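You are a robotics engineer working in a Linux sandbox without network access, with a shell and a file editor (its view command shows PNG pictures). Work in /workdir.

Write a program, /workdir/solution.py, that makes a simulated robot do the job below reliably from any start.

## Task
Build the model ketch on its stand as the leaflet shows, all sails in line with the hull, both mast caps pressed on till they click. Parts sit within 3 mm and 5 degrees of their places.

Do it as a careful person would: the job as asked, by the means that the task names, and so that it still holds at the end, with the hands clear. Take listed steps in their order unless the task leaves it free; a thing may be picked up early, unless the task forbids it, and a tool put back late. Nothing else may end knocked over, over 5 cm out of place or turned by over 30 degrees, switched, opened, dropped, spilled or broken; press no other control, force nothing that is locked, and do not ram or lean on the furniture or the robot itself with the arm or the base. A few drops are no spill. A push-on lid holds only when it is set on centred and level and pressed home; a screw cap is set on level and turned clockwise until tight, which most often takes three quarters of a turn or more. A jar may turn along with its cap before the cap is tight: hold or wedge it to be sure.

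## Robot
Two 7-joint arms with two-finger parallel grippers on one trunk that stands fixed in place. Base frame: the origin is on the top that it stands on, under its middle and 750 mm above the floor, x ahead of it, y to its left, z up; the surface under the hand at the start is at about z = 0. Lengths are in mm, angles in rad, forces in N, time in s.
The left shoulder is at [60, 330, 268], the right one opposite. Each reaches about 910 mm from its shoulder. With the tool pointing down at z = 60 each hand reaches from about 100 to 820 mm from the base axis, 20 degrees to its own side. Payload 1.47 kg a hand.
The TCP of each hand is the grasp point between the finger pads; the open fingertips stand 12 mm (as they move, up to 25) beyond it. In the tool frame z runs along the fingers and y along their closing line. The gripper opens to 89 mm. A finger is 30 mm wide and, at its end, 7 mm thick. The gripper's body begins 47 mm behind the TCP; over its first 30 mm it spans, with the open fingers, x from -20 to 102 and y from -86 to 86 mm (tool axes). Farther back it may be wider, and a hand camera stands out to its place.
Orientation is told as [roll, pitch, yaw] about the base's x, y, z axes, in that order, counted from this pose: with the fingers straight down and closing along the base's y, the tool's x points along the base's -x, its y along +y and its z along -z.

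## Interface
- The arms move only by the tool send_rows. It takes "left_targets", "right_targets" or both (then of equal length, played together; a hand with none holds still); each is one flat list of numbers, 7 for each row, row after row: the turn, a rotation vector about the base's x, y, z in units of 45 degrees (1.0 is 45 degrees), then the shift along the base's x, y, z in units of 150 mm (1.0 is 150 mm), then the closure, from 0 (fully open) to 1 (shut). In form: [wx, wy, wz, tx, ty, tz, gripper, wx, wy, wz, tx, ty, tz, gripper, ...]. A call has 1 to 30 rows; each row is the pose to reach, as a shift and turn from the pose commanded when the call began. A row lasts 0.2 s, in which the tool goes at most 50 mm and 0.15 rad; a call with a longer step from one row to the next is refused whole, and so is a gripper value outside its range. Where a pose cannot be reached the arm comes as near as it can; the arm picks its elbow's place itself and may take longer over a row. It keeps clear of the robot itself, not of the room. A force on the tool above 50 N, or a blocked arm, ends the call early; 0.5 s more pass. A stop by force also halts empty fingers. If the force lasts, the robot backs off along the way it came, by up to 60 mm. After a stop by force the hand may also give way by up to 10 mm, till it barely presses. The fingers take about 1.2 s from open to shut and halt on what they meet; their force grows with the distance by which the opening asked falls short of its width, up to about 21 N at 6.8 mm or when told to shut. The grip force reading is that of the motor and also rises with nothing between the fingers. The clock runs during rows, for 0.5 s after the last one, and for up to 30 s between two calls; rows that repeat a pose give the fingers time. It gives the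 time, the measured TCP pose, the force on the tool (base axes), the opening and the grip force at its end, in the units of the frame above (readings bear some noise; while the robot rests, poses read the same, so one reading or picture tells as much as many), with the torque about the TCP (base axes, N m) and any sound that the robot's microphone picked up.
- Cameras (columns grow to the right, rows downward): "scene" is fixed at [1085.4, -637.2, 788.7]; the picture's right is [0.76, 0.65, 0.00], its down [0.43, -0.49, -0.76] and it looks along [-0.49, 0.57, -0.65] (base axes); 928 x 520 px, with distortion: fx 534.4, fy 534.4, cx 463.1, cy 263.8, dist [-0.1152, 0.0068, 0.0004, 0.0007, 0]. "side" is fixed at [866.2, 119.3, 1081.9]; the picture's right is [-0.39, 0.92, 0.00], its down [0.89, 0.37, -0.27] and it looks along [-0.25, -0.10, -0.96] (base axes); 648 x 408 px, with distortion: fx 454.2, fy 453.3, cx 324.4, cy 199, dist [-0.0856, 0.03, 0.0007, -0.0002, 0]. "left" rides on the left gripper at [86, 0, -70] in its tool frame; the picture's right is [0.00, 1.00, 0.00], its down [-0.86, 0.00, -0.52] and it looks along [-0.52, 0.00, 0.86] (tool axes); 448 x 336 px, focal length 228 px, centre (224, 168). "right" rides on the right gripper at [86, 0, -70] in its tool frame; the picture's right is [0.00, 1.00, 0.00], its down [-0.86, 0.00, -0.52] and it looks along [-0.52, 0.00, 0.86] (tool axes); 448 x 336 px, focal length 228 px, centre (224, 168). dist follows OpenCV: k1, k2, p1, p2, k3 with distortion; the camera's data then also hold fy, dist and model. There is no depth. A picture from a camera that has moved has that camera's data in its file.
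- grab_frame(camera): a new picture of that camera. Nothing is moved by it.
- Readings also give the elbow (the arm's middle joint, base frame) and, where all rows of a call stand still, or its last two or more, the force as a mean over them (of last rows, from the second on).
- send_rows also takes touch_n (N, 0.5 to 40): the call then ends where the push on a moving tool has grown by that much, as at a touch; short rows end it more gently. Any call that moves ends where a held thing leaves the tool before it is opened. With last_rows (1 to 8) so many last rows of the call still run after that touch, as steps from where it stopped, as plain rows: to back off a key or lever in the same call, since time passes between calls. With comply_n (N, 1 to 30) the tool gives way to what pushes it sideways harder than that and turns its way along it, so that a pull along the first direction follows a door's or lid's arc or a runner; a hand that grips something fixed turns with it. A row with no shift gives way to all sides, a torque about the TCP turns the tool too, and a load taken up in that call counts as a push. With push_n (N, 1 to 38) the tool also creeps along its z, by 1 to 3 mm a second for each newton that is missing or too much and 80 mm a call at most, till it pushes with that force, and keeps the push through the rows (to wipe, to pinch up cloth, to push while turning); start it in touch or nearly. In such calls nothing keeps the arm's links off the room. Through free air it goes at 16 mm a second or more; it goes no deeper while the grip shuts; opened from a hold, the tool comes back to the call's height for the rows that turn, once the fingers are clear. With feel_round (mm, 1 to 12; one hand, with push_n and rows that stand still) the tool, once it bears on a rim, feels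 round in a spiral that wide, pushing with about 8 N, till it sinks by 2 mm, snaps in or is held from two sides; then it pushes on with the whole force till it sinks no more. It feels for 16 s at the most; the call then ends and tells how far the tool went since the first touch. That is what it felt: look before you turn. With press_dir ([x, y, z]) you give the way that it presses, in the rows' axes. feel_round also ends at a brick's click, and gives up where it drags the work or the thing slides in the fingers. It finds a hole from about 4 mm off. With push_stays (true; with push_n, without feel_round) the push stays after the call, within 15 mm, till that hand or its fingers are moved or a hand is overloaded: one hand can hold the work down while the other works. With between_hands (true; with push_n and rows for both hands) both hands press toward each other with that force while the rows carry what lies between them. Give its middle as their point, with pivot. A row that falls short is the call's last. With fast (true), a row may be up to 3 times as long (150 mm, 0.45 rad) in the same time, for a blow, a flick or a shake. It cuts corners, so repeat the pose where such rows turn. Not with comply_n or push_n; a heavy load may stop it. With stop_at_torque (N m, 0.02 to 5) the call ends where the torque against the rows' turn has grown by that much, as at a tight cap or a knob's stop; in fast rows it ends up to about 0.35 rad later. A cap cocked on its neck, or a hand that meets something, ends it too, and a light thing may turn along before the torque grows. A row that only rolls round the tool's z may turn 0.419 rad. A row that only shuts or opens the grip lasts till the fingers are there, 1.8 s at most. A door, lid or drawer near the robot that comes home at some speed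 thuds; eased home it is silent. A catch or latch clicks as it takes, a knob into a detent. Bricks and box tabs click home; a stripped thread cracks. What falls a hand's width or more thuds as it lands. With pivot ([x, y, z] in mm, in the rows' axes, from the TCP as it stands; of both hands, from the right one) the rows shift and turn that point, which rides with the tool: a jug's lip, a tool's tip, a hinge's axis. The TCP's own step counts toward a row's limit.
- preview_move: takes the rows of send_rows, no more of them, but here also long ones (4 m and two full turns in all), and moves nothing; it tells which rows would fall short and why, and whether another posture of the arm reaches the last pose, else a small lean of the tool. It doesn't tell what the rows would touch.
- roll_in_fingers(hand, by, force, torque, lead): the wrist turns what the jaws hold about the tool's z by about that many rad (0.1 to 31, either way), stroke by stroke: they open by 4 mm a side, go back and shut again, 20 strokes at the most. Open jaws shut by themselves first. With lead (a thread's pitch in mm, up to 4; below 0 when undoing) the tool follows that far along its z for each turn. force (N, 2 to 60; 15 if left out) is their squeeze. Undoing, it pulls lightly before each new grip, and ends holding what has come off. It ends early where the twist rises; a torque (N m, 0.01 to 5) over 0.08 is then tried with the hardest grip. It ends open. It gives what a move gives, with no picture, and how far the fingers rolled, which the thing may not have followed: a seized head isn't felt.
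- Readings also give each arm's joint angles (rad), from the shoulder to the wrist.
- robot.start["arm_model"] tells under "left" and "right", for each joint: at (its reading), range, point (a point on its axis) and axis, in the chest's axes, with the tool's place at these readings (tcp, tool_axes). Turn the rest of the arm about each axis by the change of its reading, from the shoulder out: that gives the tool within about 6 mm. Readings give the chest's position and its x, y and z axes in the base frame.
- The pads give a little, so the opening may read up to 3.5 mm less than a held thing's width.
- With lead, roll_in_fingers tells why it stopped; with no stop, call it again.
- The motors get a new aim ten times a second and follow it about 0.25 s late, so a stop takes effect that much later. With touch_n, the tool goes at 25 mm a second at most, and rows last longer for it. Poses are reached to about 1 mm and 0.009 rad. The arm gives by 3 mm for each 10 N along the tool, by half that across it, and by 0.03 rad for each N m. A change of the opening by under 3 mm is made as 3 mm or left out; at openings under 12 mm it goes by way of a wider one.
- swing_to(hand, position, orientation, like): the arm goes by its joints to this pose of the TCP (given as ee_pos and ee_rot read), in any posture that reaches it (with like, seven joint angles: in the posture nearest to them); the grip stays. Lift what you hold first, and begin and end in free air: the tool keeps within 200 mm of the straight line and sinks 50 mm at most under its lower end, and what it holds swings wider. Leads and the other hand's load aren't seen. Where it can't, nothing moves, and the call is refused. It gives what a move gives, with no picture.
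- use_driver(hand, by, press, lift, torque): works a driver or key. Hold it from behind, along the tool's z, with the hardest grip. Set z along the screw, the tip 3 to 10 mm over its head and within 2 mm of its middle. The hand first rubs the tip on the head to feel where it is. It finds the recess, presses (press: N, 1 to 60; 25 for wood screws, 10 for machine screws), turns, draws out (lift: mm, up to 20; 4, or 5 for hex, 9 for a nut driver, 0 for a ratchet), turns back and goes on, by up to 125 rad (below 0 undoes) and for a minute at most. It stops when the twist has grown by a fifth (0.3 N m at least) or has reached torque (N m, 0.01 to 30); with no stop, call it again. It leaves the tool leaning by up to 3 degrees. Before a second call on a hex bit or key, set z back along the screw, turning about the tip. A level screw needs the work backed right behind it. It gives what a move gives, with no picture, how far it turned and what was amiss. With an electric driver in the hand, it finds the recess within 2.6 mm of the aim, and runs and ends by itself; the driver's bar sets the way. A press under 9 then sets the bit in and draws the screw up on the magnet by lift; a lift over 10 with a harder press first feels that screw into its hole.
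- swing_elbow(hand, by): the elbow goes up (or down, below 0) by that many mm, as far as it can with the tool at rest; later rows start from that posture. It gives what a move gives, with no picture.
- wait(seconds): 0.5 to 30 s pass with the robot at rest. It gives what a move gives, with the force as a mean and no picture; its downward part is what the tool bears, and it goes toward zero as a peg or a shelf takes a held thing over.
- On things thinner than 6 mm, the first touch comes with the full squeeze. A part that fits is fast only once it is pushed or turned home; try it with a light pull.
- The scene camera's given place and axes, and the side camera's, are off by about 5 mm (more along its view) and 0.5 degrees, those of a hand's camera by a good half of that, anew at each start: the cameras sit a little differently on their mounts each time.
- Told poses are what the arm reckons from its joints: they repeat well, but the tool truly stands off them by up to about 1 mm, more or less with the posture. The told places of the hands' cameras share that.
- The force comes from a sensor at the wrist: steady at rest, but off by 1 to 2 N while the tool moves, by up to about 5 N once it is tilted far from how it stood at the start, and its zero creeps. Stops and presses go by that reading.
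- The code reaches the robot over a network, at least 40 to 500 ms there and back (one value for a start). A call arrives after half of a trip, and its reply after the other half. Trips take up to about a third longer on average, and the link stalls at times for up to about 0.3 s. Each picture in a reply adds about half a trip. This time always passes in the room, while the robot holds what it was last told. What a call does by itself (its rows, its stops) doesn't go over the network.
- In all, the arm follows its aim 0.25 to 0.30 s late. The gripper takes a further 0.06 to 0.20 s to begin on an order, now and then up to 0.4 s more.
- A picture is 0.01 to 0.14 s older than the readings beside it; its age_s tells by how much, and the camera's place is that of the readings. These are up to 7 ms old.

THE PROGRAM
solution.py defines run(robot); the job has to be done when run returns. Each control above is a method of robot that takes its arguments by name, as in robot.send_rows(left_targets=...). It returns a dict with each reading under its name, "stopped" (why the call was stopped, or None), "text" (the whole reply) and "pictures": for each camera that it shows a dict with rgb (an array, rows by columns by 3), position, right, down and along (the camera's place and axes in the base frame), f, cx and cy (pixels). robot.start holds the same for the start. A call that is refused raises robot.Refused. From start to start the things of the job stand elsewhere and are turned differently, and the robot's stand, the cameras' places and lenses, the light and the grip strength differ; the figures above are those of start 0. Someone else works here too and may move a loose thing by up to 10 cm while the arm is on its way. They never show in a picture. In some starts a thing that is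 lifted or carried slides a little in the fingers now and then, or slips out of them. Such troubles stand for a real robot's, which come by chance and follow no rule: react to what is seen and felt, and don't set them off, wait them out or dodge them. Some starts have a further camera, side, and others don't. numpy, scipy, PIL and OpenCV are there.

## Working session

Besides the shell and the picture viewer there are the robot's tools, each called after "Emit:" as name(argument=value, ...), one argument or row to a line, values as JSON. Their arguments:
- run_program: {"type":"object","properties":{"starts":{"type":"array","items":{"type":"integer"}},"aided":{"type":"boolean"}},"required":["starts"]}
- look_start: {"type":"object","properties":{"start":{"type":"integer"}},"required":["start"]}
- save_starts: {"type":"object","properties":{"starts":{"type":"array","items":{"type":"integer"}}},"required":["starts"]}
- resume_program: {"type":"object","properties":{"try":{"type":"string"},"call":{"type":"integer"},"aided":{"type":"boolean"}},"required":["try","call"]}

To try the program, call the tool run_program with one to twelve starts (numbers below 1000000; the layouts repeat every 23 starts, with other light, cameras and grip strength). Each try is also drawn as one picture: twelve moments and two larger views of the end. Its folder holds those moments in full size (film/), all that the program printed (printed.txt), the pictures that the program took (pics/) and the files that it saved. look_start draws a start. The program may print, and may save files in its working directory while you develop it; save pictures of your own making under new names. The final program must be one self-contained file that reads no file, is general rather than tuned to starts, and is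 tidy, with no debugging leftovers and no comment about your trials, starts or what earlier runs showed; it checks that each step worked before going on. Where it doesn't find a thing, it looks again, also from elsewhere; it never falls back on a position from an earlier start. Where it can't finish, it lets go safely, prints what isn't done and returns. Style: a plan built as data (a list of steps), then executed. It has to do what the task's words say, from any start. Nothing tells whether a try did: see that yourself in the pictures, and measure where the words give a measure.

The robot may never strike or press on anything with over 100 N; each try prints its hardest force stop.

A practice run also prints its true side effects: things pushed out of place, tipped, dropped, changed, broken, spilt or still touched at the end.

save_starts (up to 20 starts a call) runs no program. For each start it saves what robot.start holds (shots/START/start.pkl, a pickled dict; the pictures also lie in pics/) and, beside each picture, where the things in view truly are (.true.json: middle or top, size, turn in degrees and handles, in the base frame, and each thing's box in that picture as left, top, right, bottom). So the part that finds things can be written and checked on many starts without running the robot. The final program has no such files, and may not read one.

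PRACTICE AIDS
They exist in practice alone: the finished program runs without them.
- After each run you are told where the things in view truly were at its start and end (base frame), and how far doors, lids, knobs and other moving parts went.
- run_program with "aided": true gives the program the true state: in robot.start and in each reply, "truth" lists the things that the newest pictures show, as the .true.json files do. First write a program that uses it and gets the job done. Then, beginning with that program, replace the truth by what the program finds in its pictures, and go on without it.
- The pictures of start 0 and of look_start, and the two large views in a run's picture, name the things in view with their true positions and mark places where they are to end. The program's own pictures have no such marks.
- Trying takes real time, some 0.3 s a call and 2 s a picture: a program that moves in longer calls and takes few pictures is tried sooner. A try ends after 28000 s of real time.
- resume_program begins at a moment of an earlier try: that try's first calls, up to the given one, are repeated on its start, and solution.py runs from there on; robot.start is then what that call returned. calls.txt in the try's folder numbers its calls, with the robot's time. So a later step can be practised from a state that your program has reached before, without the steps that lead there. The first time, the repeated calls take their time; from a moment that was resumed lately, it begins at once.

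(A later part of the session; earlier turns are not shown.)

```bash
cd /workdir; cat dev/p1_core.py dev/p2_parts.py
```

```text
"""Builds the model ketch on its stand, step by step as the leaflet shows."""
import itertools
import operator
from contextlib import suppress
from dataclasses import dataclass, field
from functools import cache, cached_property

import cv2
import numpy as np
from scipy.spatial import ConvexHull, cKDTree
from scipy.spatial.transform import Rotation

# ---------------------------------------------------------------- frames (mm, 4 x 4 poses)

EX, EY, EZ = np.eye(3)
TOOL_DOWN = np.diag([-1.0, 1.0, -1.0, 1.0])
FAR = 20.0  # clearances are not told apart beyond this


def unit(v):
    v = np.asarray(v, float)
    return v / np.maximum(np.linalg.norm(v, axis=-1, keepdims=True), 1e-12)


def shift(x=0.0, y=0.0, z=0.0):
    pose = np.eye(4)
    pose[:3, 3] = x, y, z
    return pose


def turn(axis, degrees=None):
    """A turn about an axis; without degrees, the axis is a rotation vector in rad."""
    vector = np.asarray(axis, float) if degrees is None else unit(axis) * np.radians(degrees)
    pose = np.eye(4)
    pose[:3, :3] = cv2.Rodrigues(vector)[0]
    return pose


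def twist(d):
    """The pose for a shift (mm) and a rotation vector (degrees)."""
    return shift(*d[:3]) @ turn(np.radians(d[3:6]))


def inv(pose):
    out = np.eye(4)
    out[:3, :3] = pose[:3, :3].T
    out[:3, 3] = -pose[:3, :3].T @ pose[:3, 3]
    return out


def apply(pose, points):
    return np.asarray(points, float) @ pose[:3, :3].T + pose[:3, 3]


def rotvec(pose):
    return Rotation.from_matrix(pose[:3, :3]).as_rotvec()


def gap(a, b):
    """How far two poses are apart: mm and degrees."""
    return np.linalg.norm(a[:3, 3] - b[:3, 3]), np.degrees(np.linalg.norm(rotvec(inv(a) @ b)))


def angle(u, v):
    return np.degrees(np.arccos(np.clip(unit(u) @ unit(v), -1, 1)))


def between(a, b, s):
    pose = turn(rotvec(b @ inv(a)) * s) @ a
    pose[:3, 3] = a[:3, 3] + (b[:3, 3] - a[:3, 3]) * s
    return pose


def align(u, v):
    """The least turn that takes direction u to direction v."""
    axis = np.cross(unit(u), unit(v))
    if np.linalg.norm(axis) < 1e-6:
        axis = np.cross(u, EX if abs(unit(u)[0]) < 0.9 else EY)
    return turn(axis, angle(u, v))


def about(point, rotation):
    return shift(*point) @ rotation @ shift(*-np.asarray(point, float))


def heading(pose):
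    return np.degrees(np.arctan2(pose[1, 0], pose[0, 0]))


# ---------------------------------------------------------------- shapes

class Solid:
    """A convex body lofted through rings of corners. A flat one (one ring) is a mere outline."""

    def __init__(self, rings, colour=None, drawn=True, creased=True):
        rings = np.asarray(rings, float)
        self.colour, self.drawn = colour, drawn
        self.corners = rings.reshape(-1, 3)
        count, size = rings.shape[:2]
        ring, step = np.arange(size), (np.arange(size) + 1) % size
        ends = [unit(np.cross(r - r.mean(0), r[step] - r.mean(0)).sum(0)) for r in (rings[0], rings[-1])]
        if count == 1:
            self.planes = None
            self.edges = np.c_[ring, step]
            self.normals = np.tile(ends[0], (size, 2, 1))
            self.sharp = np.ones(size, bool)
            return
        hand = np.sign(ends[0] @ (rings[-1].mean(0) - rings[0].mean(0)))
        sides = hand * unit(np.cross(rings[1:, step] - rings[:-1], rings[1:] - rings[:-1, step]))
        bands = np.concatenate([np.tile(-hand * ends[0], (1, size, 1)), sides, np.tile(hand * ends[1], (1, size, 1))])
        edges = [np.c_[ring, step] + k * size for k in range(count)]
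        normals = [np.stack([bands[k], bands[k + 1]], 1) for k in range(count)]
        edges += [np.c_[ring, ring + size] + k * size for k in range(count - 1)]
        normals += [np.stack([sides[k], sides[k, ring - 1]], 1) for k in range(count - 1)]
        self.edges, self.normals = np.concatenate(edges), np.concatenate(normals)
        self.sharp = creased & ((self.normals[:, 0] * self.normals[:, 1]).sum(1) < 0.6)
        self.planes = np.unique(ConvexHull(self.corners).equations.round(4), axis=0)
        self.middle = (self.corners.min(0) + self.corners.max(0)) / 2
        self.radius = np.linalg.norm(self.corners - self.middle, axis=1).max()

    def depth(self, points):
        """How far points lie inside (below 0: at least so far outside)."""
        return -(points @ self.planes[:, :3].T + self.planes[:, 3]).max(1)

    def hides(self, eye, points, slack):
        """Which of the points this body hides from the eye."""
        rays = points - eye
        along = np.clip(rays @ (self.middle - eye) / (rays * rays).sum(1), 0, 1)
        near = np.flatnonzero(np.linalg.norm(eye + rays * along[:, None] - self.middle, axis=1) < self.radius + 3)
        hidden = np.zeros(len(points), bool)
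        if len(near):
            rate = rays[near] @ self.planes[:, :3].T
            rate[rate == 0] = 1e-9
            cut = -(self.planes[:, :3] @ eye + self.planes[:, 3] + slack) / rate
            enter = np.where(rate < 0, cut, 0).max(1)
            hidden[near] = enter < np.where(rate > 0, cut, 1).min(1).clip(max=1)
        return hidden


def rectangle(x0, x1, y0, y1, z):
    return [(x0, y0, z), (x1, y0, z), (x1, y1, z), (x0, y1, z)]


def circle(x, y, z, radius, corners=20):
    a = np.linspace(0, 2 * np.pi, corners, endpoint=False)
    radius = radius * 2 / (1 + np.cos(np.pi / corners))
    return np.c_[x + radius * np.cos(a), y + radius * np.sin(a), np.full(corners, z)]


def box(x0, x1, half, z0, z1, colour, y=0.0, **more):
    return Solid([rectangle(x0, x1, y - half, y + half, z) for z in (z0, z1)], colour, **more)


def lathe(x, profile, colour, y=0.0, pose=np.eye(4), **more):
    """A round body from pairs of height and radius."""
    return Solid([apply(pose, circle(x, y, z, r)) for z, r in profile], colour, **more)


def plate(outline, half, colour, **more):
    """A plate in the plane y = 0 from pairs of x and z."""
    return Solid([[(x, y, z) for x, z in outline] for y in (-half, half)], colour, **more)


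def mark(outline):
    return Solid([outline])


class Shape:
    """A rigid thing made of solids, with sample points on its edges and on its skin."""

    def __init__(self, *solids, spacing=2.0):
        self.solids, self.spacing = [s for s in solids if s.planes is not None], spacing
        self.planes = np.concatenate([s.planes for s in self.solids])
        self.first_planes = np.cumsum([0] + [len(s.planes) for s in self.solids[:-1]])
        self.corners = np.concatenate([s.corners for s in solids])
        low, high = self.corners.min(0), self.corners.max(0)
        self.middle, self.size = (low + high) / 2, high - low
        self.radius = np.linalg.norm(self.corners - self.middle, axis=1).max()
        starts = np.cumsum([0] + [len(s.corners) for s in solids])
        drawn = [(s, start) for s, start in zip(solids, starts) if s.drawn]
        edges = np.concatenate([s.edges + start for s, start in drawn])
        spans = self.corners[edges[:, 1]] - self.corners[edges[:, 0]]
        lengths = np.linalg.norm(spans, axis=1)
        counts = np.where(lengths > 0.3, np.maximum(1, np.round(lengths / spacing)), 0).astype(int)
        owner = np.repeat(np.arange(len(edges)), counts)
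        self.ends = edges[owner]
        self.share = np.concatenate([(np.arange(n) + 0.5) / max(n, 1) for n in counts])[:, None]
        self.points = self.corners[self.ends[:, 0]] + spans[owner] * self.share
        self.tangents = unit(spans)[owner]
        self.lengths = (lengths / np.maximum(counts, 1))[owner]
        self.normals = np.concatenate([s.normals for s, _ in drawn])[owner]
        self.sharp = np.concatenate([s.sharp for s, _ in drawn])[owner]

    @cached_property
    def centroid(self):
        cones = [(s.corners[ConvexHull(s.corners).simplices], s.middle) for s in self.solids]
        return np.average(np.concatenate([(bases.sum(1) + tip) / 4 for bases, tip in cones]), 0,
                          np.concatenate([np.abs(np.linalg.det(bases - tip)) for bases, tip in cones]))

    @cached_property
    def skin(self):
        """Points all over the surface, and the solid that each belongs to."""
        pitch, points, owners = 1.5 * self.spacing, [], []
        for k, solid in enumerate(self.solids):
            found = [solid.corners]
            for triangle in solid.corners[ConvexHull(solid.corners).simplices]:
                n = int(np.ptp(triangle, axis=0).max() / pitch * 1.5) + 1
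                i, j = np.triu_indices(n + 1)
                found.append(np.c_[i, j - i, n - j] @ triangle / n)
            found = np.concatenate(found)
            found = found[np.unique(np.floor(found / pitch), axis=0, return_index=True)[1]]
            points.append(found)
            owners.append(np.full(len(found), k))
        return np.concatenate(points), np.concatenate(owners)

    def distance(self, points):
        """How near the nearest of the points comes to the shape (below 0: inside)."""
        points = points[(np.abs(points - self.middle) < self.size / 2 + FAR).all(1)]
        if not len(points):
            return FAR
        heights = self.planes[:, :3] @ points.T + self.planes[:, 3:]
        return min(FAR, np.maximum.reduceat(heights, self.first_planes).min())

    def hides(self, eye, points, slack):
        hidden = np.zeros(len(points), bool)
        for solid in self.solids:
            rest = np.flatnonzero(~hidden)
            hidden[rest] = solid.hides(eye, points[rest], slack)
        return hidden

    def outline(self, eye):
        """The edge samples that an eye at this place (in the shape's frame) sees."""
        facing = np.einsum("nij,nj->ni", self.normals, eye - self.points) > 0
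        index = np.flatnonzero((facing[:, 0] != facing[:, 1]) | (self.sharp & facing[:, 0]))
        return index[~self.hides(eye, self.points[index], 0.12)]


# ---------------------------------------------------------------- the hand

def finger_tip(opening):
    """How far the fingertips stand beyond the TCP."""
    return np.sqrt(55.0 ** 2 - (opening / 2 - 8.9) ** 2) - 30.0


def finger_poses(opening):
    return [turn(EZ, a) @ shift(0, opening / 2, finger_tip(opening)) for a in (0, 180)]


PAD = [(-13, -1.7), (13, -1.7), (14.3, -3), (14.3, -36), (13, -37.2), (-13, -37.2), (-14.3, -36), (-14.3, -3)]
FINGER = Shape(Solid([[(x, y, z) for x, z in PAD] for y in (0.1, 2.1)], creased=False),
               box(-15.4, 15.4, 2.5, -39, -1.9, None, 4.6, creased=False), box(-7.9, 7.9, 3.4, -48, -11.9, None, 10.5, creased=False),
               Solid([[(x, y, z) for y, z in ((4, -40), (14, -37), (51, -59), (43, -85), (0, -85))] for x in (-18, 18)],
                     drawn=False))
FINGER_BULK = Shape(box(-15.5, 15.5, 3.5, -45, 0, None, 3.5), *FINGER.solids[2:])
PALM = Shape(Solid([rectangle(-24, 24, -50, 50, -45), rectangle(-38, 38, -50, 50, -150)]),
             lathe(0, [(-292, 38), (-150, 38)], None),
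             plate([(72, -80), (94, -60), (108, -84), (86, -101)], 15, None),
             plate([(36, -115), (78, -86), (86, -96), (36, -128)], 6, None), spacing=20)


# ---------------------------------------------------------------- the kit (x to the bow, z up, as built)

@dataclass
class Pinch:
    """Where the pads may bear on a part, and how wide it is there."""
    point: tuple
    width: float
    across: tuple = (0, 1, 0)
    cost: float = 0.0


@dataclass(eq=False)
class Kind:
    """What is known of a part."""
    shape: Shape
    pinches: list = ()
    symmetry: int = 1  # how many turns about its z leave it the same
    entry: float = 0.0  # how far it travels from first meeting its seat till it is home
    way: tuple = (0, 0, -1)  # the direction of that travel
    holder: np.ndarray = None  # its pose in the tray's holder, if it comes in one
    draw: float = 0.0  # how far it has to be drawn up to be clear of that holder
    skews: tuple = (0,)  # by how many degrees the jaws may sit askew on it
    firm: float = 2.5  # the push (N) at which it counts as stopped
    snap: float = 0.0  # the last of its travel, for which it has to be pressed
    play: float = 4.5  # the degrees by which it may seem turned in its seat
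    pivot: tuple = None  # the point about which it can lean or turn in its seat
    sheet: tuple = None  # where it is held to trim it, if it turns freely about its z
    rests: tuple = ()  # the sides that it may lie on, if not all that it can be told apart

    @property
    def swivels(self):
        return self.sheet is not None


def waterline(stern, bow, beam, transom, stem, z):
    u = np.linspace(-1, 1, 21)
    half = np.where(u < 0, beam - (beam - transom) * np.abs(u) ** 2.25, beam - (beam - stem) * np.abs(u) ** 2.6)
    side = np.c_[np.interp(u, (-1, 1), (stern, bow)), -half, np.full(21, z)]
    return np.r_[side, side[::-1] * (1, -1, 1)]


def lens(length, width, z):
    u = np.linspace(-1, 1, 13)
    side = np.c_[u * length, -0.3 - width * (1 - np.abs(u) ** 2.28), np.full(13, z)]
    return np.r_[side, side[::-1] * (1, -1, 1)]


def mast(height):
    shape = Shape(lathe(0, [(0, 1.7), (4, 3.85), (height - 24, 3.85)], "orange"),
                  lathe(0, [(height - 24, 3.85), (height - 4, 3.85), (height, 1.7)], "white"))
    return shape, [Pinch((0, 0, height - 20), 7.7), Pinch((0, 0, height - 50), 7.7, cost=0.5)]


def spar(start, end, radius):
    start, end = (np.array([x, 0, z]) for x, z in (start, end))
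    return lathe(0, [(0, radius), (np.linalg.norm(end - start), radius)], "orange", pose=shift(*start) @ align(EZ, end - start))


def sail(height, sheet, colour):
    spars = [spar(*sheet[:2], 1.9), spar(*sheet[2:], 2.4)] if len(sheet) == 4 else []
    shape = Shape(lathe(0, [(0, 6.8), (height, 6.8)], colour), mark(circle(0, 0, height, 4.3)), mark(circle(0, 0, 0, 4.3)[::-1]),
                  plate(sheet, 1.6, colour), *spars)
    return shape, [Pinch((0, 0, height - 12), 13.6), Pinch((0, 0, height - 30), 13.6, cost=0.3)]


def hollow(x, y):
    return mark(rectangle(-x, x, -y, y, 0)[::-1])


def hull_pinches(z, width):
    return [Pinch((x, 0, z), width, cost=abs(x) / 30) for x in (0, -30, 25)]


ROUND = 24
LYING = turn(EY, 90)
RED_TOP = (-142, 154, 27, 11.9, 0.4)
RED_HULL = Shape(
    Solid([waterline(-125, 115, 9, 4, 0.4, 0), waterline(-137, 148, 23.5, 10, 0.4, 15), waterline(*RED_TOP, 25)],
          "red", drawn=False),
    mark(waterline(*RED_TOP, 25)), *[lathe(x, [(25, 4), (33.6, 4), (35, 2.5)], "brass") for x in (-70, 60)], spacing=3)
BLUE_HULL = Shape(
    Solid([waterline(*RED_TOP, -22), waterline(-155.3, 163.6, 29.2, 16.9, 2.2, 0)], "deck"),
    box(-148.5, -137.5, 5.5, 0, 12.5, "brass"), mark(rectangle(-147.3, -138.7, -4.3, 4.3, 12.5)),
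    *[lathe(x, [(0, 7.8), (24, 7.8)], "brass") for x in (-95, 50)], *[mark(circle(x, 0, 24, 5.5)) for x in (-95, 50)],
    box(-76, -48, 11, 0, 4, "teak"), lathe(-29, [(0, 2.9), (8.4, 2.9)], "teak"), box(1, 25, 5, 0, 4, "teak"),
    box(69, 83, 7, 0, 4, "teak"), box(93.4, 112.6, 4.1, 0, 15.4, "brass"), box(116, 120, 6, 0, 10.3, "brass"),
    box(128, 152, 6.5, 0, 10.4, "brass"), spacing=2.5)
RUDDER = Shape(
    box(-3, 3, 3, 0, 14.6, "orange"), box(-25.4, 7.7, 5.8, 14.6, 26, "white"),
    lathe(0, [(7.7, 2.1), (30.6, 2.1)], "orange", pose=shift(z=23.1) @ LYING),
    plate([(-23, 14.6), (-34.7, -24.2), (-32.8, -41), (-11.7, -41), (-11.7, 14.6)], 2, "tan"))
BOWSPRIT = Shape(
    Solid([apply(LYING, rectangle(-w, w, -w, w, z)) for z, w in ((0, 2.7), (2, 4), (61, 4))], "orange"),
    lathe(0, [(61, 3.8), (79, 3)], "orange", pose=LYING), lathe(0, [(79, 3), (94.5, 2.5)], "white", pose=LYING))
CABIN = Shape(box(-18.3, 18.3, 15.4, 0, 19.4, "teak"), lathe(0, [(19.4, 3.2), (28, 3.2)], "brass"), hollow(14.8, 11.8))
HATCH = Shape(Solid([rectangle(-w, w, -w, w, z) for z, w in ((0, 10.9), (11.8, 10.9), (14, 9.8))], "green"), hollow(7.8, 7.8))
DINGHY = Shape(Solid([lens(26.8, 11.3, 0), lens(26.3, 11.4, 7.8), lens(23.7, 8.25, 13.5), lens(20.5, 0.4, 17.3)], "yellow"),
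               hollow(12.8, 5.8))
CASK = Shape(lathe(0, [(0, 7.8), (6, 8), (14, 8), (19.9, 7.15)], "oak"), mark(circle(0, 0, 0, 3.7)[::-1]))
BUOY = Shape(lathe(0, [(4.2 * (1 - np.cos(a)), 7.7 + 4.2 * np.sin(a)) for a in np.linspace(0, np.pi, 7)], "buoy"),
             mark(circle(0, 0, 5, 3.7)))
DOME, DOME_RADIUS = (0, 0, 11.5), 7.45
CAP = Shape(lathe(0, [(0, DOME_RADIUS), *[(DOME[2] + DOME_RADIUS * np.sin(a), DOME_RADIUS * np.cos(a)) for a in np.radians((0, 27, 54, 78))]], "brass"),
            mark(circle(0, 0, 0, 5.8)[::-1]))
FORESAIL = Shape(box(-8, 8, 1.5, 0, 21, "canvas"), plate([(-39.4, 23), (99.5, 17), (-39.3, 151.1)], 1.5, "canvas"))

KINDS = {
    "red hull": Kind(RED_HULL, hull_pinches(22, 54), entry=12, skews=(0, -8, 8, -16, 16, -24, 24)),
    "blue hull": Kind(BLUE_HULL, hull_pinches(-3, 57.8), entry=10, skews=(0, -8, 8, -16, 16, -24, 24)),
    "rudder": Kind(RUDDER, [Pinch((-8, 0, 21), 11.8)], entry=12.5, holder=shift(-335, -100, 45), draw=15, firm=0.9),
    "bowsprit": Kind(BOWSPRIT, [Pinch((54, 0, 1), 8)], entry=32, way=(-1, 0, 0), holder=shift(277, -100, 14), rests=(-EZ,)),
    "cask": Kind(CASK, [Pinch((0, 0, 12), 16.1), Pinch((0, 0, 16), 16.1, cost=1), Pinch((0, 0, 10), 20, EZ, 2)], ROUND, entry=8.4),
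    "cabin": Kind(CABIN, [Pinch((0, 0, 11), 30.8), Pinch((0, 0, 11), 36.6, EX, 1)], 2, entry=5),
    "dinghy": Kind(DINGHY, [Pinch((0, 0, 7), 23.8), Pinch((0, 0, 6), 53, EX, 2)], 2, entry=5),
    "hatch": Kind(HATCH, [Pinch((0, 0, 8), 22.1)], 4, entry=5),
    "lifebuoy": Kind(BUOY, [Pinch((0, 0, 4.2), 23.8)], ROUND, entry=9, play=12, rests=(-EZ,)),
    "short mast": Kind(*mast(120), ROUND, entry=24, holder=shift(-380, -25, 0), draw=24, pivot=(0, 0, 12)),
    "long mast": Kind(*mast(196), ROUND, entry=24, holder=shift(410, -25, 0), draw=24, pivot=(0, 0, 12)),
    "small sail": Kind(*sail(80, [(-6, 12.7), (-83.1, 14), (-56.5, 104.6), (-6, 77.4)], "tan"), entry=96,
                       holder=shift(-245, 5, 0), draw=80, pivot=(0, 0, 40), sheet=(-52, 0, 92)),
    "large sail": Kind(*sail(94, [(-6, 13.5), (-127, 16), (-89.8, 130.3), (-6, 90.8)], "tan"), entry=172,
                       holder=shift(-220, 90, 0), draw=94, pivot=(0, 0, 40), sheet=(-78, 0, 118)),
    "topsail": Kind(*sail(63, [(-6, 3.3), (-84.1, 41), (-6, 62)], "canvas"), entry=78,
                    holder=shift(410, 90, 0), draw=63, pivot=(0, 0, 40), sheet=(-70, 0, 34)),
    "foresail": Kind(FORESAIL, [Pinch((x, 0, z), 3) for x, z in ((15, 80), (35, 60), (-5, 100))], entry=16,
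                     holder=shift(270, 10, 0), draw=16),
    "mizzen cap": Kind(CAP, [Pinch((0, 0, 7), 15.1), Pinch((0, 0, 9.5), 19, EZ, 4)], ROUND, entry=12, snap=2.5, play=12),
}
KINDS["main cap"] = KINDS["mizzen cap"]

TINTS = {  # brightness, redness and yellowness, as logarithms and counted from the board's grey
    "red hull": (-0.2, 0.7, 0.4), "blue hull": (-0.16, 0.19, 0.38), "rudder": (0, 0.2, 0.25), "bowsprit": (-0.18, 0.32, 0.64),
    "cask": (-0.34, 0.22, 0.37), "cabin": (-0.3, 0.19, 0.17), "dinghy": (-0.15, 0.18, 1.02), "hatch": (-0.42, -0.42, 0.04),
    "lifebuoy": (-0.13, 0.42, 0.42), "short mast": (-0.15, 0.28, 0.55), "long mast": (-0.15, 0.28, 0.6),
    "small sail": (-0.5, 0.55, 0.6), "large sail": (-0.5, 0.55, 0.6), "topsail": (0.2, 0.07, 0.15), "foresail": (0.2, 0.07, 0.15),
    "main cap": (-0.42, 0.2, 0.7),
}
for name, tint in TINTS.items():
    KINDS[name].tint = np.array(tint)

LARGE = 40.0  # the radius from which a part counts as large
BOARD_HEIGHT = 11.0
BOARD = Shape(box(-405, 435, 170, -BOARD_HEIGHT, 0, "grey", -50), spacing=8)
STAND = Shape(box(-99.5, 99.5, 39.6, 0, 17.3, "slate"),
              *[lathe(x, [(17.3, 9.6), (30, 7.7)], "brass") for x in (-45, 45)],
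              *[lathe(x, [(30, 3.4), (40.5, 3.4), (42, 2.2)], "brass") for x in (-45, 45)], spacing=3)
TRAY = Shape(*BOARD.solids, *STAND.solids, spacing=6)
HOLDERS = Shape(
    *[lathe(x, [(0, 13), (24, 13)], "teak", -25) for x in (-380, 410)], box(-342.8, -327.2, 7.6, 0, 57, "teak", -100),
    box(256.7, 283.3, 7.4, 0, 16, "teak", 10), *[box(x - 3, x + 3, 11, 0, 10, "teak", -100) for x in (291, 335)],
    *[lathe(x, [(0, 3.8), (height, 3.8)], "teak", y, drawn=False)
      for x, y, height in ((-245, 5, 60), (-220, 90, 60), (410, 90, 50))])
LEANING = turn(EY, 63.2)
LEAFLET = Shape(Solid([apply(LEANING, rectangle(-303, 0, -210.4, 210.4, z)) for z in (-3, 0)], "white"),
                *[mark(apply(LEANING, rectangle(-98.5 - 87.6 * row, -10.9 - 87.6 * row, 100 * column, 100 * column + 100, 0.1)))
                  for row in range(3) for column in range(-2, 2) if (row + column) % 2], spacing=8)
```

```bash
cd /workdir; cat dev/p3_view.py dev/p4_fit.py dev/p5_arm.py
```

```text
# ---------------------------------------------------------------- pictures and fitting

def camera_pose(picture):
    pose = np.eye(4)
    axes = np.array([picture[k] for k in ("right", "down", "along")], float).T
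    pose[:3, :3] = Rotation.from_matrix(axes).as_matrix()
    pose[:3, 3] = picture["position"]
    return pose


@dataclass(eq=False)
class Body:
    """A pose that can be fitted: a part, or a camera's mount. It is told in its carrier's frame."""
    pose: np.ndarray
    shape: Shape = None
    name: str = ""
    carrier: str = None
    pivot: tuple = None  # the point that it turns about in a fit, if not its middle

    @property
    def centre(self):
        return apply(self.pose, self.pivot or (self.shape.middle if self.shape else (0, 0, 0)))


def obscured(eye, points, blockers, place=lambda body: body.pose):
    """Which points lie behind one of the blocking bodies."""
    hidden = np.zeros(len(points), bool)
    rays = unit(points - eye)
    for other in blockers:
        pose = place(other)
        to_middle = apply(pose, other.shape.middle) - eye
        near = ~hidden & (to_middle @ to_middle - (rays @ to_middle) ** 2 < (other.shape.radius + 3) ** 2)
        if near.any():
            back = inv(pose)
            hidden[near] = other.shape.hides(apply(back, eye), apply(back, points[near]), -1.0 if other.name == "finger" else 0.3)
    return hidden


def grain_of(image):
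    """The direction of the edges at each pixel, as the cosine and sine of twice its angle; 0 where there are none."""
    du, dv = (cv2.Sobel(image, cv2.CV_32F, k, 1 - k, scale=1 / 8) for k in (1, 0))
    uu, vv, uv = (du * du).sum(2), (dv * dv).sum(2), (du * dv).sum(2)
    return np.dstack([uu - vv, 2 * uv]) / (cv2.dilate(uu + vv, np.ones((3, 3))) + 1.5)[..., None]


def grain_across(normals):
    return np.c_[normals[:, 0] ** 2 - normals[:, 1] ** 2, 2 * normals[:, 0] * normals[:, 1]]


def paint(mask, outlines):
    for pixels in outlines:
        if len(pixels) > 2:
            cv2.fillConvexPoly(mask, cv2.convexHull(np.int32(pixels.clip(-2000, 2000) * 8)), 1, shift=3)
    return mask


class View:
    """A picture with its camera: a mount on a tool that stood at a known pose."""

    def __init__(self, picture, mount, tool=np.eye(4), side=None, opening=None):
        self.mount, self.tool, self.side, self.opening = mount, tool, side, opening
        self.focal = np.array([picture["f"], picture.get("fy", picture["f"])], float)
        self.centre = np.array([picture["cx"], picture["cy"]], float) - 0.5
        rgb = np.ascontiguousarray(picture["rgb"])
        if picture.get("dist") is not None:
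            matrix = np.array([[self.focal[0], 0, self.centre[0]], [0, self.focal[1], self.centre[1]], [0, 0, 1]])
            rgb = cv2.undistort(rgb, matrix, np.asarray(picture["dist"], float))
        self.rgb = rgb
        self.size = np.array(rgb.shape[1::-1])
        smooth = cv2.GaussianBlur(rgb.astype(np.float32), (0, 0), 0.7)
        self.image = smooth @ np.float32([[0.17, 0.8, 0], [0.17, -0.8, 0.8], [0.17, 0, -0.8]])
        self.grains, self.grey = {}, np.zeros(3)

    @property
    def pose(self):
        return self.tool @ self.mount.pose

    def place(self, body):
        """A body's pose in the camera's frame."""
        return inv(self.mount.pose if body.carrier == self.side and self.side else self.pose) @ body.pose

    def pixels(self, points):
        """Pixels of points given in the camera's frame."""
        return points[..., :2] / np.maximum(points[..., 2:], 1e-3) * self.focal + self.centre

    def project(self, points):
        return self.pixels(apply(inv(self.pose), points))

    def inside(self, pixels, border=3):
        return ((pixels > border) & (pixels < self.size - 1 - border)).all(-1)

    def remoteness(self, points):
        """How far off points on the table are, counted the more the flatter they are seen."""
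        rays = self.pose[:3, 3] - points
        return np.linalg.norm(rays, axis=-1) / unit(rays)[..., 2]

    def shows(self, points, limit=np.inf, blockers=()):
        """Which points on the table are in plain sight, and not too remote."""
        hidden = obscured(np.zeros(3), apply(inv(self.pose), points), [*blockers, *fingers_of(self)], self.place)
        return self.inside(self.project(points), 12) & ~hidden & (self.remoteness(points) < limit)

    def sample(self, pixels, image=None):
        """The image's values at pixels given as a 2-D array of (u, v)."""
        pixels = pixels.astype(np.float32)
        return cv2.remap(self.image if image is None else image, pixels[..., 0], pixels[..., 1],
                         cv2.INTER_LINEAR, borderMode=cv2.BORDER_REPLICATE)

    def edges(self, body, blockers=()):
        """A body's visible edge samples: index, pixel, normal in the picture and length in pixels."""
        pose = self.place(body)
        index = body.shape.outline(inv(pose)[:3, 3])
        points = apply(pose, body.shape.points[index])
        keep = (points[:, 2] > 20) & self.inside(self.pixels(points))
        index, points = index[keep], points[keep]
        keep = ~obscured(np.zeros(3), points, [b for b in blockers if b is not body], self.place)
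        index, points = index[keep], points[keep]
        pixels = self.pixels(points)
        along = self.pixels(points + body.shape.tangents[index] @ pose[:3, :3].T * 0.1) - pixels
        lengths = np.linalg.norm(along, axis=1) * 10 * body.shape.lengths[index]
        return index, pixels, unit(along)[:, ::-1] * (1, -1), lengths

    def contrast(self, pixels, normals, offsets):
        """The strength of the colour step across edges, at offsets (pixels) along their normals."""
        lines = pixels[:, None] + normals[:, None] * np.asarray(offsets)[None, :, None]
        across, along = 0.5 * normals[:, None], normals[:, None, ::-1] * (1, -1)
        step = sum(self.sample(lines + across + k * along) - self.sample(lines - across + k * along) for k in (-1, 0, 1))
        return np.linalg.norm(step, axis=2) / 3

    def match(self, pixels, normals, reach):
        """For each edge sample, the offset of the likeliest edge in the picture and the trust in it."""
        offsets = np.arange(-reach - 1, reach + 1.01, 0.5)
        strength = self.contrast(pixels, normals, offsets)
        before, here, after = strength[:, :-2], strength[:, 1:-1], strength[:, 2:]
        worth = (here >= before) * (here > after) * here / (here + 8) * np.exp(-0.5 * (offsets[1:-1] / reach) ** 2)
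        rows, best = np.arange(len(pixels)), worth.argmax(1)
        a, b, c = before[rows, best], here[rows, best], after[rows, best]
        offset = offsets[best + 1] + 0.25 * np.clip((a - c) / np.minimum(a - 2 * b + c, -1e-6), -1, 1)
        return offset, (worth[rows, best] > 0) * b ** 2 / (b ** 2 + 16)

    def grain(self, blur):
        if blur not in self.grains:
            grain = grain_of(self.image)
            self.grains[blur] = cv2.GaussianBlur(grain, (0, 0), blur) * max(1, 0.8 * blur) if blur else grain
        return self.grains[blur]

    def cover(self, bodies):
        """The pixels that bodies cover, as ones."""
        solids = [apply(self.place(body), solid.corners) for body in bodies for solid in body.shape.solids]
        return paint(np.zeros(self.size[::-1], np.float32), [self.pixels(corners[corners[:, 2] > 15]) for corners in solids])

    def tints(self):
        """Each pixel's brightness, redness and yellowness, as logarithms and counted from the board's grey."""
        return np.float32(np.log(self.rgb + 8.0) @ [[1 / 3, 1, 0.5], [1 / 3, -1, 0.5], [1 / 3, 0, -1]] - self.grey)

    def balance(self, tray, bodies, otherwise):
        """Reads the board's grey, if enough of the board shows."""
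        pixels = self.project(apply(tray, grid((400, 150, 0), 12) + BOARD.middle * (1, 1, 0)))
        u, v = pixels[self.inside(pixels)].astype(int).T
        free = self.cover([*bodies, *fingers_of(self)])[v, u] == 0
        self.grey = self.grey + np.median(self.tints()[v[free], u[free]], 0) if free.sum() > 30 else otherwise

    def support(self, body, shifts, blockers, blur):
        """The length (pixels) of a body's outline that lies on edges, for each shift of it, and its whole length."""
        index, _, normals, lengths = self.edges(body, [*blockers, *fingers_of(self)] if body.name != "finger" else [])
        if not len(index):
            return np.zeros(len(shifts)), 0.0
        whole, skip = lengths.sum(), 1 + len(index) // 250 if len(shifts) > 1 else 1
        index, normals, lengths = index[::skip], normals[::skip], lengths[::skip]
        place = self.place(body)
        moves = shifts @ (place[:3, :3] @ body.pose[:3, :3].T).T
        pixels = self.pixels(np.float32(apply(place, body.shape.points[index])) + np.float32(moves)[:, None])
        wanted = grain_across(normals) * lengths[:, None]
        return self.sample(pixels, self.grain(blur)).reshape(len(shifts), -1) @ wanted.ravel() * whole / lengths.sum(), whole


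def fingers_of(view):
    """The two fingers of the hand that carries a view's camera."""
    if view.side is None:
        return []
    return [Body(pose, FINGER, "finger", view.side) for pose in finger_poses(view.opening)]


STILL = np.zeros((1, 3))
RESTING = (3, 3, 0.7, 1, 1, 3)  # how far a part that stands somewhere may be off, in mm and degrees
HELD = (0.8, 0.3, 0.6, 0.8, 1.0, 0.8)
first = operator.itemgetter(0)


def grid(reach, step):
    """Shifts that fill a box."""
    axes = [np.arange(-int(r / step), int(r / step) + 1) * step for r in reach]
    return np.stack(np.meshgrid(*axes), -1).reshape(-1, 3)


def agreement(terms, blockers=(), shifts=STILL, blur=0):
    """The share of the bodies' outlines that lies on edges in their views, for each shift of the bodies."""
    found = [view.support(body, shifts, blockers, blur) for view, body in terms]
    return sum(f[0] for f in found) / (sum(f[1] for f in found) + 25)


def fit(terms, free, blockers=(), reaches=(6, 4, 3, 2, 2)):
    """Moves the free bodies till their edges lie on those in the pictures.

    terms: pairs of view and body. free: for each body, how far it may be off in shift (mm) and
    turn (degrees), in its carrier's axes. Gives the spread that is left for each body.
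    """
    bodies = list(free)
    before = [b.pose.copy() for b in bodies]
    pivots = [b.centre for b in bodies]
    spread = np.concatenate([free[b] for b in bodies]).astype(float).clip(1e-3)
    change = np.zeros(len(spread))

    def set_pose(k, d):
        bodies[k].pose = about(pivots[k], twist(d)) @ before[k]

    for reach in reaches:
        found = []
        for view, body in terms:
            hiding = [] if body.name == "finger" else [*blockers, *fingers_of(view)]
            index, pixels, normals, lengths = view.edges(body, hiding)
            if len(index):
                offset, trust = view.match(pixels, normals, reach)
                found.append((view, body, body.shape.points[index], pixels + normals * offset[:, None], normals,
                              trust * np.minimum(lengths, 4)))

        def miss(view, body, points, targets, normals, _):
            return ((view.pixels(apply(view.place(body), points)) - targets) * normals).sum(1)

        for _ in range(2):
            hessian, slope = np.diag(spread ** -2), change / spread ** 2
            for term in found:
                misses = miss(*term)
                jacobian = np.zeros((len(misses), len(change)))
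                for k, body in enumerate(bodies):
                    if body is term[1] or body is term[0].mount:
                        for j in range(6):
                            set_pose(k, change[6 * k:6 * k + 6] + 0.01 * np.eye(6)[j])
                            jacobian[:, 6 * k + j] = (miss(*term) - misses) / 0.01
                        set_pose(k, change[6 * k:6 * k + 6])
                weights = 0.5 * term[5] / (1 + (misses / (0.33 * reach)) ** 2) ** 2
                hessian += jacobian.T @ (jacobian * weights[:, None])
                slope = slope + jacobian.T @ (weights * misses)
            change -= np.linalg.solve(hessian, slope)
            for k in range(len(bodies)):
                set_pose(k, change[6 * k:6 * k + 6])
    left = np.sqrt(np.diag(np.linalg.inv(hessian)))
    return {body: left[6 * k:6 * k + 6] for k, body in enumerate(bodies)}


def sweep(body, views, blockers, poses, reach, coarseness=1.0):
    """Tries a body at each of the poses, shifted within a box. Gives the best agreement and pose for each, best first."""
    body.pose = poses[0]
    pixel = min(np.linalg.norm(apply(view.place(body), body.shape.middle)) / view.focal[0] for view in views)
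    shifts = grid(reach, 1.5 * pixel * coarseness)
    shun = 0.02 * ((shifts / np.maximum(reach, 1e-3)) ** 2).sum(1)
    tried = []
    for body.pose in poses:
        scores = agreement([(view, body) for view in views], blockers, shifts, coarseness) - shun
        tried.append((scores.max(), shift(*shifts[scores.argmax()]) @ body.pose))
    return sorted(tried, key=first, reverse=True)


def seek(body, views, blockers, poses, reach, spread, keep=3, coarseness=1.0):
    """Leaves a body where it fits best, near one of the poses. Gives its agreement."""
    terms, fitted = [(view, body) for view in views], []
    for _, body.pose in sweep(body, views, blockers, poses, reach, coarseness)[:keep]:
        fit(terms, {body: spread}, blockers, (4, 3, 2, 2))
        fitted.append((agreement(terms, blockers)[0], body.pose))
    score, body.pose = max(fitted, key=first)
    return score


def track(body, views, blockers, spread, reach, turns=((0, 0, 0),)):
    """Fits a body where it is believed to be, unless it fits much better a little way off. Gives its agreement."""
    terms, believed, middle = [(view, body) for view in views], body.pose, body.centre
    fit(terms, {body: spread}, blockers, (4, 3, 2, 2))
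    score, near = agreement(terms, blockers)[0], body.pose
    poses = [about(middle, turn(np.radians(degrees))) @ believed for degrees in turns]
    other = seek(body, views, blockers, poses, reach, np.maximum(spread, np.r_[np.abs(reach) / 4, np.ptp(turns, axis=0) / 8]), 2)
    if other > max(score + 0.08, 0.35):
        return other
    body.pose = near
    return score


# ---------------------------------------------------------------- the arms

UPPER_ARM, FOREARM, FOREARM_KINK, WRIST_OFFSET, HAND_LENGTH = 297.7, 351.3, np.radians(12.75), 76.0, 246.8
FULL_OPENING = 88.8
BACK_OFF = 60.0


class Setback(Exception):
    """Something did not go as planned; it may be worth another try."""


def dot(u, v):
    return (u * v).sum(-1, keepdims=True)


class Posture:
    """How an arm with its elbow up stands at tool poses (one, or an array of them)."""

    def __init__(self, shoulder, poses):
        axis = poses[..., :3, 2]
        self.shoulder = shoulder
        self.hub = poses[..., :3, 3] - HAND_LENGTH * axis
        forearm = unit(self.hub - shoulder) * (1, 1, 0)
        for _ in range(6):
            out = unit(forearm - axis * dot(forearm, axis))
            self.wrist = self.hub - WRIST_OFFSET * out
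            ahead = unit(self.wrist - shoulder)
            span = dot(self.wrist - shoulder, ahead)
            up = unit(EZ - ahead * ahead[..., 2:])
            along = (UPPER_ARM ** 2 - FOREARM ** 2 + span ** 2) / (2 * span)
            self.elbow = shoulder + ahead * along + up * np.sqrt((UPPER_ARM ** 2 - along ** 2).clip(0))
            chord = unit(self.wrist - self.elbow)
            forearm = chord * np.cos(FOREARM_KINK) + unit(chord * dot(up, chord) - up) * np.sin(FOREARM_KINK)
        self.span = span[..., 0]
        self.bend = np.degrees(np.arccos(dot(forearm, axis).clip(-1, 1)))[..., 0]
        x = poses[..., :3, 0]
        self.wind = np.degrees(np.arctan2(dot(np.cross(out, x), axis), dot(out, x)))[..., 0]
        self.roll = np.degrees(np.arccos(dot(unit(np.cross(forearm, axis)), np.cross(up, ahead)).clip(-1, 1)))[..., 0]

    def possible(self, slack=0):
        return ((self.span < 636 + slack) & (self.span > 230 - slack) & (self.bend > 18 - slack) & (self.bend < 160 + slack)
                & (self.roll < 95 + slack))

    @property
    def strain(self):
        """A cost that grows toward the arm's limits, and is infinite beyond them."""
        cost = ((self.span - 590).clip(0) / 25) ** 2 + ((np.abs(self.wind) - 125).clip(0) / 20) ** 2
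        cost += ((40 - self.bend).clip(0) / 15) ** 2 + (self.roll / 60) ** 2
        return np.where(self.possible() & (np.abs(self.wind) < 162), cost, np.inf)


def closure_for(opening):
    return float(np.clip(1 - opening / FULL_OPENING, 0, 1))


class Arm:
    """One arm with its gripper and its camera."""

    def __init__(self, robot, side):
        self.robot, self.side = robot, side
        joint = robot.start["arm_model"][side]["point"][0]
        self.shoulder = np.asarray(robot.start["chest position"]) + joint
        self.offset = np.zeros(3)  # what its told places lack
        self.read(robot.start)
        self.aim = self.pose  # the pose last commanded, from which rows count
        self.closure = closure_for(self.opening)
        self.mount = Body(inv(self.pose) @ camera_pose(robot.start["pictures"][side]))
        self.first_view = self.view(robot.start["pictures"][side])
        self.held = None
        self.source = None  # the pose that the held part came from, the shift that took it out, and its support there
        self.hold = None  # the held part's pose and a view of it, as last made sure of

    def read(self, reply):
        def reading(name):
            return np.asarray(reply[f"{self.side}_{name}"], float)

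        self.pose = shift(*reading("ee_pos") + self.offset)
        self.pose[:3, :3] = Rotation.from_euler("xyz", reading("ee_rot")).as_matrix()
        self.pose = self.pose @ TOOL_DOWN
        self.opening, self.force = float(reading("opening")), reading("ft_force")
        self.joints = reading("joint angles")
        self.wind = np.degrees(self.joints[6]) * (1 if self.side == "right" else -1)
        self.elbow, self.reply = reading("elbow"), reply

    def send(self, poses, **options):
        """Plays up to 30 poses as rows. Tells why they were stopped, if they were."""
        rows = [[*rotvec(pose @ inv(self.aim)) * 4 / np.pi, *(pose - self.aim)[:3, 3] / 150, self.closure] for pose in poses]
        try:
            self.read(self.robot.send_rows(**{f"{self.side}_targets": np.ravel(rows).tolist()}, **options))
        except self.robot.Refused as refusal:
            raise Setback(f"a move was refused: {refusal}") from refusal
        astray = self.reply["stopped"] or max(gap(poses[-1], self.pose)) > 2.5
        self.aim = self.pose if astray else between(poses[-1], self.pose, 0.2)
        if self.held and ("left the tool" in (self.reply["stopped"] or "") or self.opening < 1):
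            raise Setback(f"the {self.let_loose().name} slipped out")
        return self.reply["stopped"]

    def let_loose(self):
        """Notes that the held part is on its own again, and gives it."""
        part, self.held = self.held, None
        part.pose, part.carrier = self.pose @ part.pose, None
        return part

    def play(self, poses, **options):
        for start in range(0, len(poses), 30):
            stopped = self.send(poses[start:start + 30], **options)
            if stopped:
                return stopped
        return None

    def follow(self, waypoints, step=40.0, **options):
        """Goes through poses on straight lines."""
        poses, last = [], self.aim
        for pose in waypoints:
            distance, degrees = gap(last, pose)
            count = int(max(distance / step, degrees / 7.5)) + 1
            poses += [between(last, pose, (k + 1) / count) for k in range(count)]
            last = pose
        return self.play(poses, **options)

    def travel(self, poses):
        """Plays a long way in pieces, and keeps the elbow up between them, since it tends to drift."""
        for start in range(0, len(poses), 8):
            sag = Posture(self.shoulder, self.pose).elbow[2] - self.elbow[2]
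            if sag > 6:
                with suppress(self.robot.Refused):
                    self.read(self.robot.swing_elbow(hand=self.side, by=sag + 20))
            stopped = self.follow(poses[start:start + 8])
            if stopped:
                return stopped
        return None

    def grip(self, opening):
        self.closure = closure_for(opening)
        self.send([self.aim])

    def back_off(self):
        """Draws the hand back along its fingers, as far as the arm can."""
        poses = stack(lambda back: self.aim @ shift(z=-back), np.linspace(15, BACK_OFF, 4))
        self.follow(list(itertools.takewhile(lambda pose: Posture(self.shoulder, pose).possible(8), poses)))

    def settle(self):
        self.send([self.aim] * 2)

    def view(self, picture):
        return View(picture, self.mount, self.pose, self.side, self.opening)

    def look(self):
        self.settle()
        return self.view(self.robot.grab_frame(camera=self.side)["pictures"][self.side])
```

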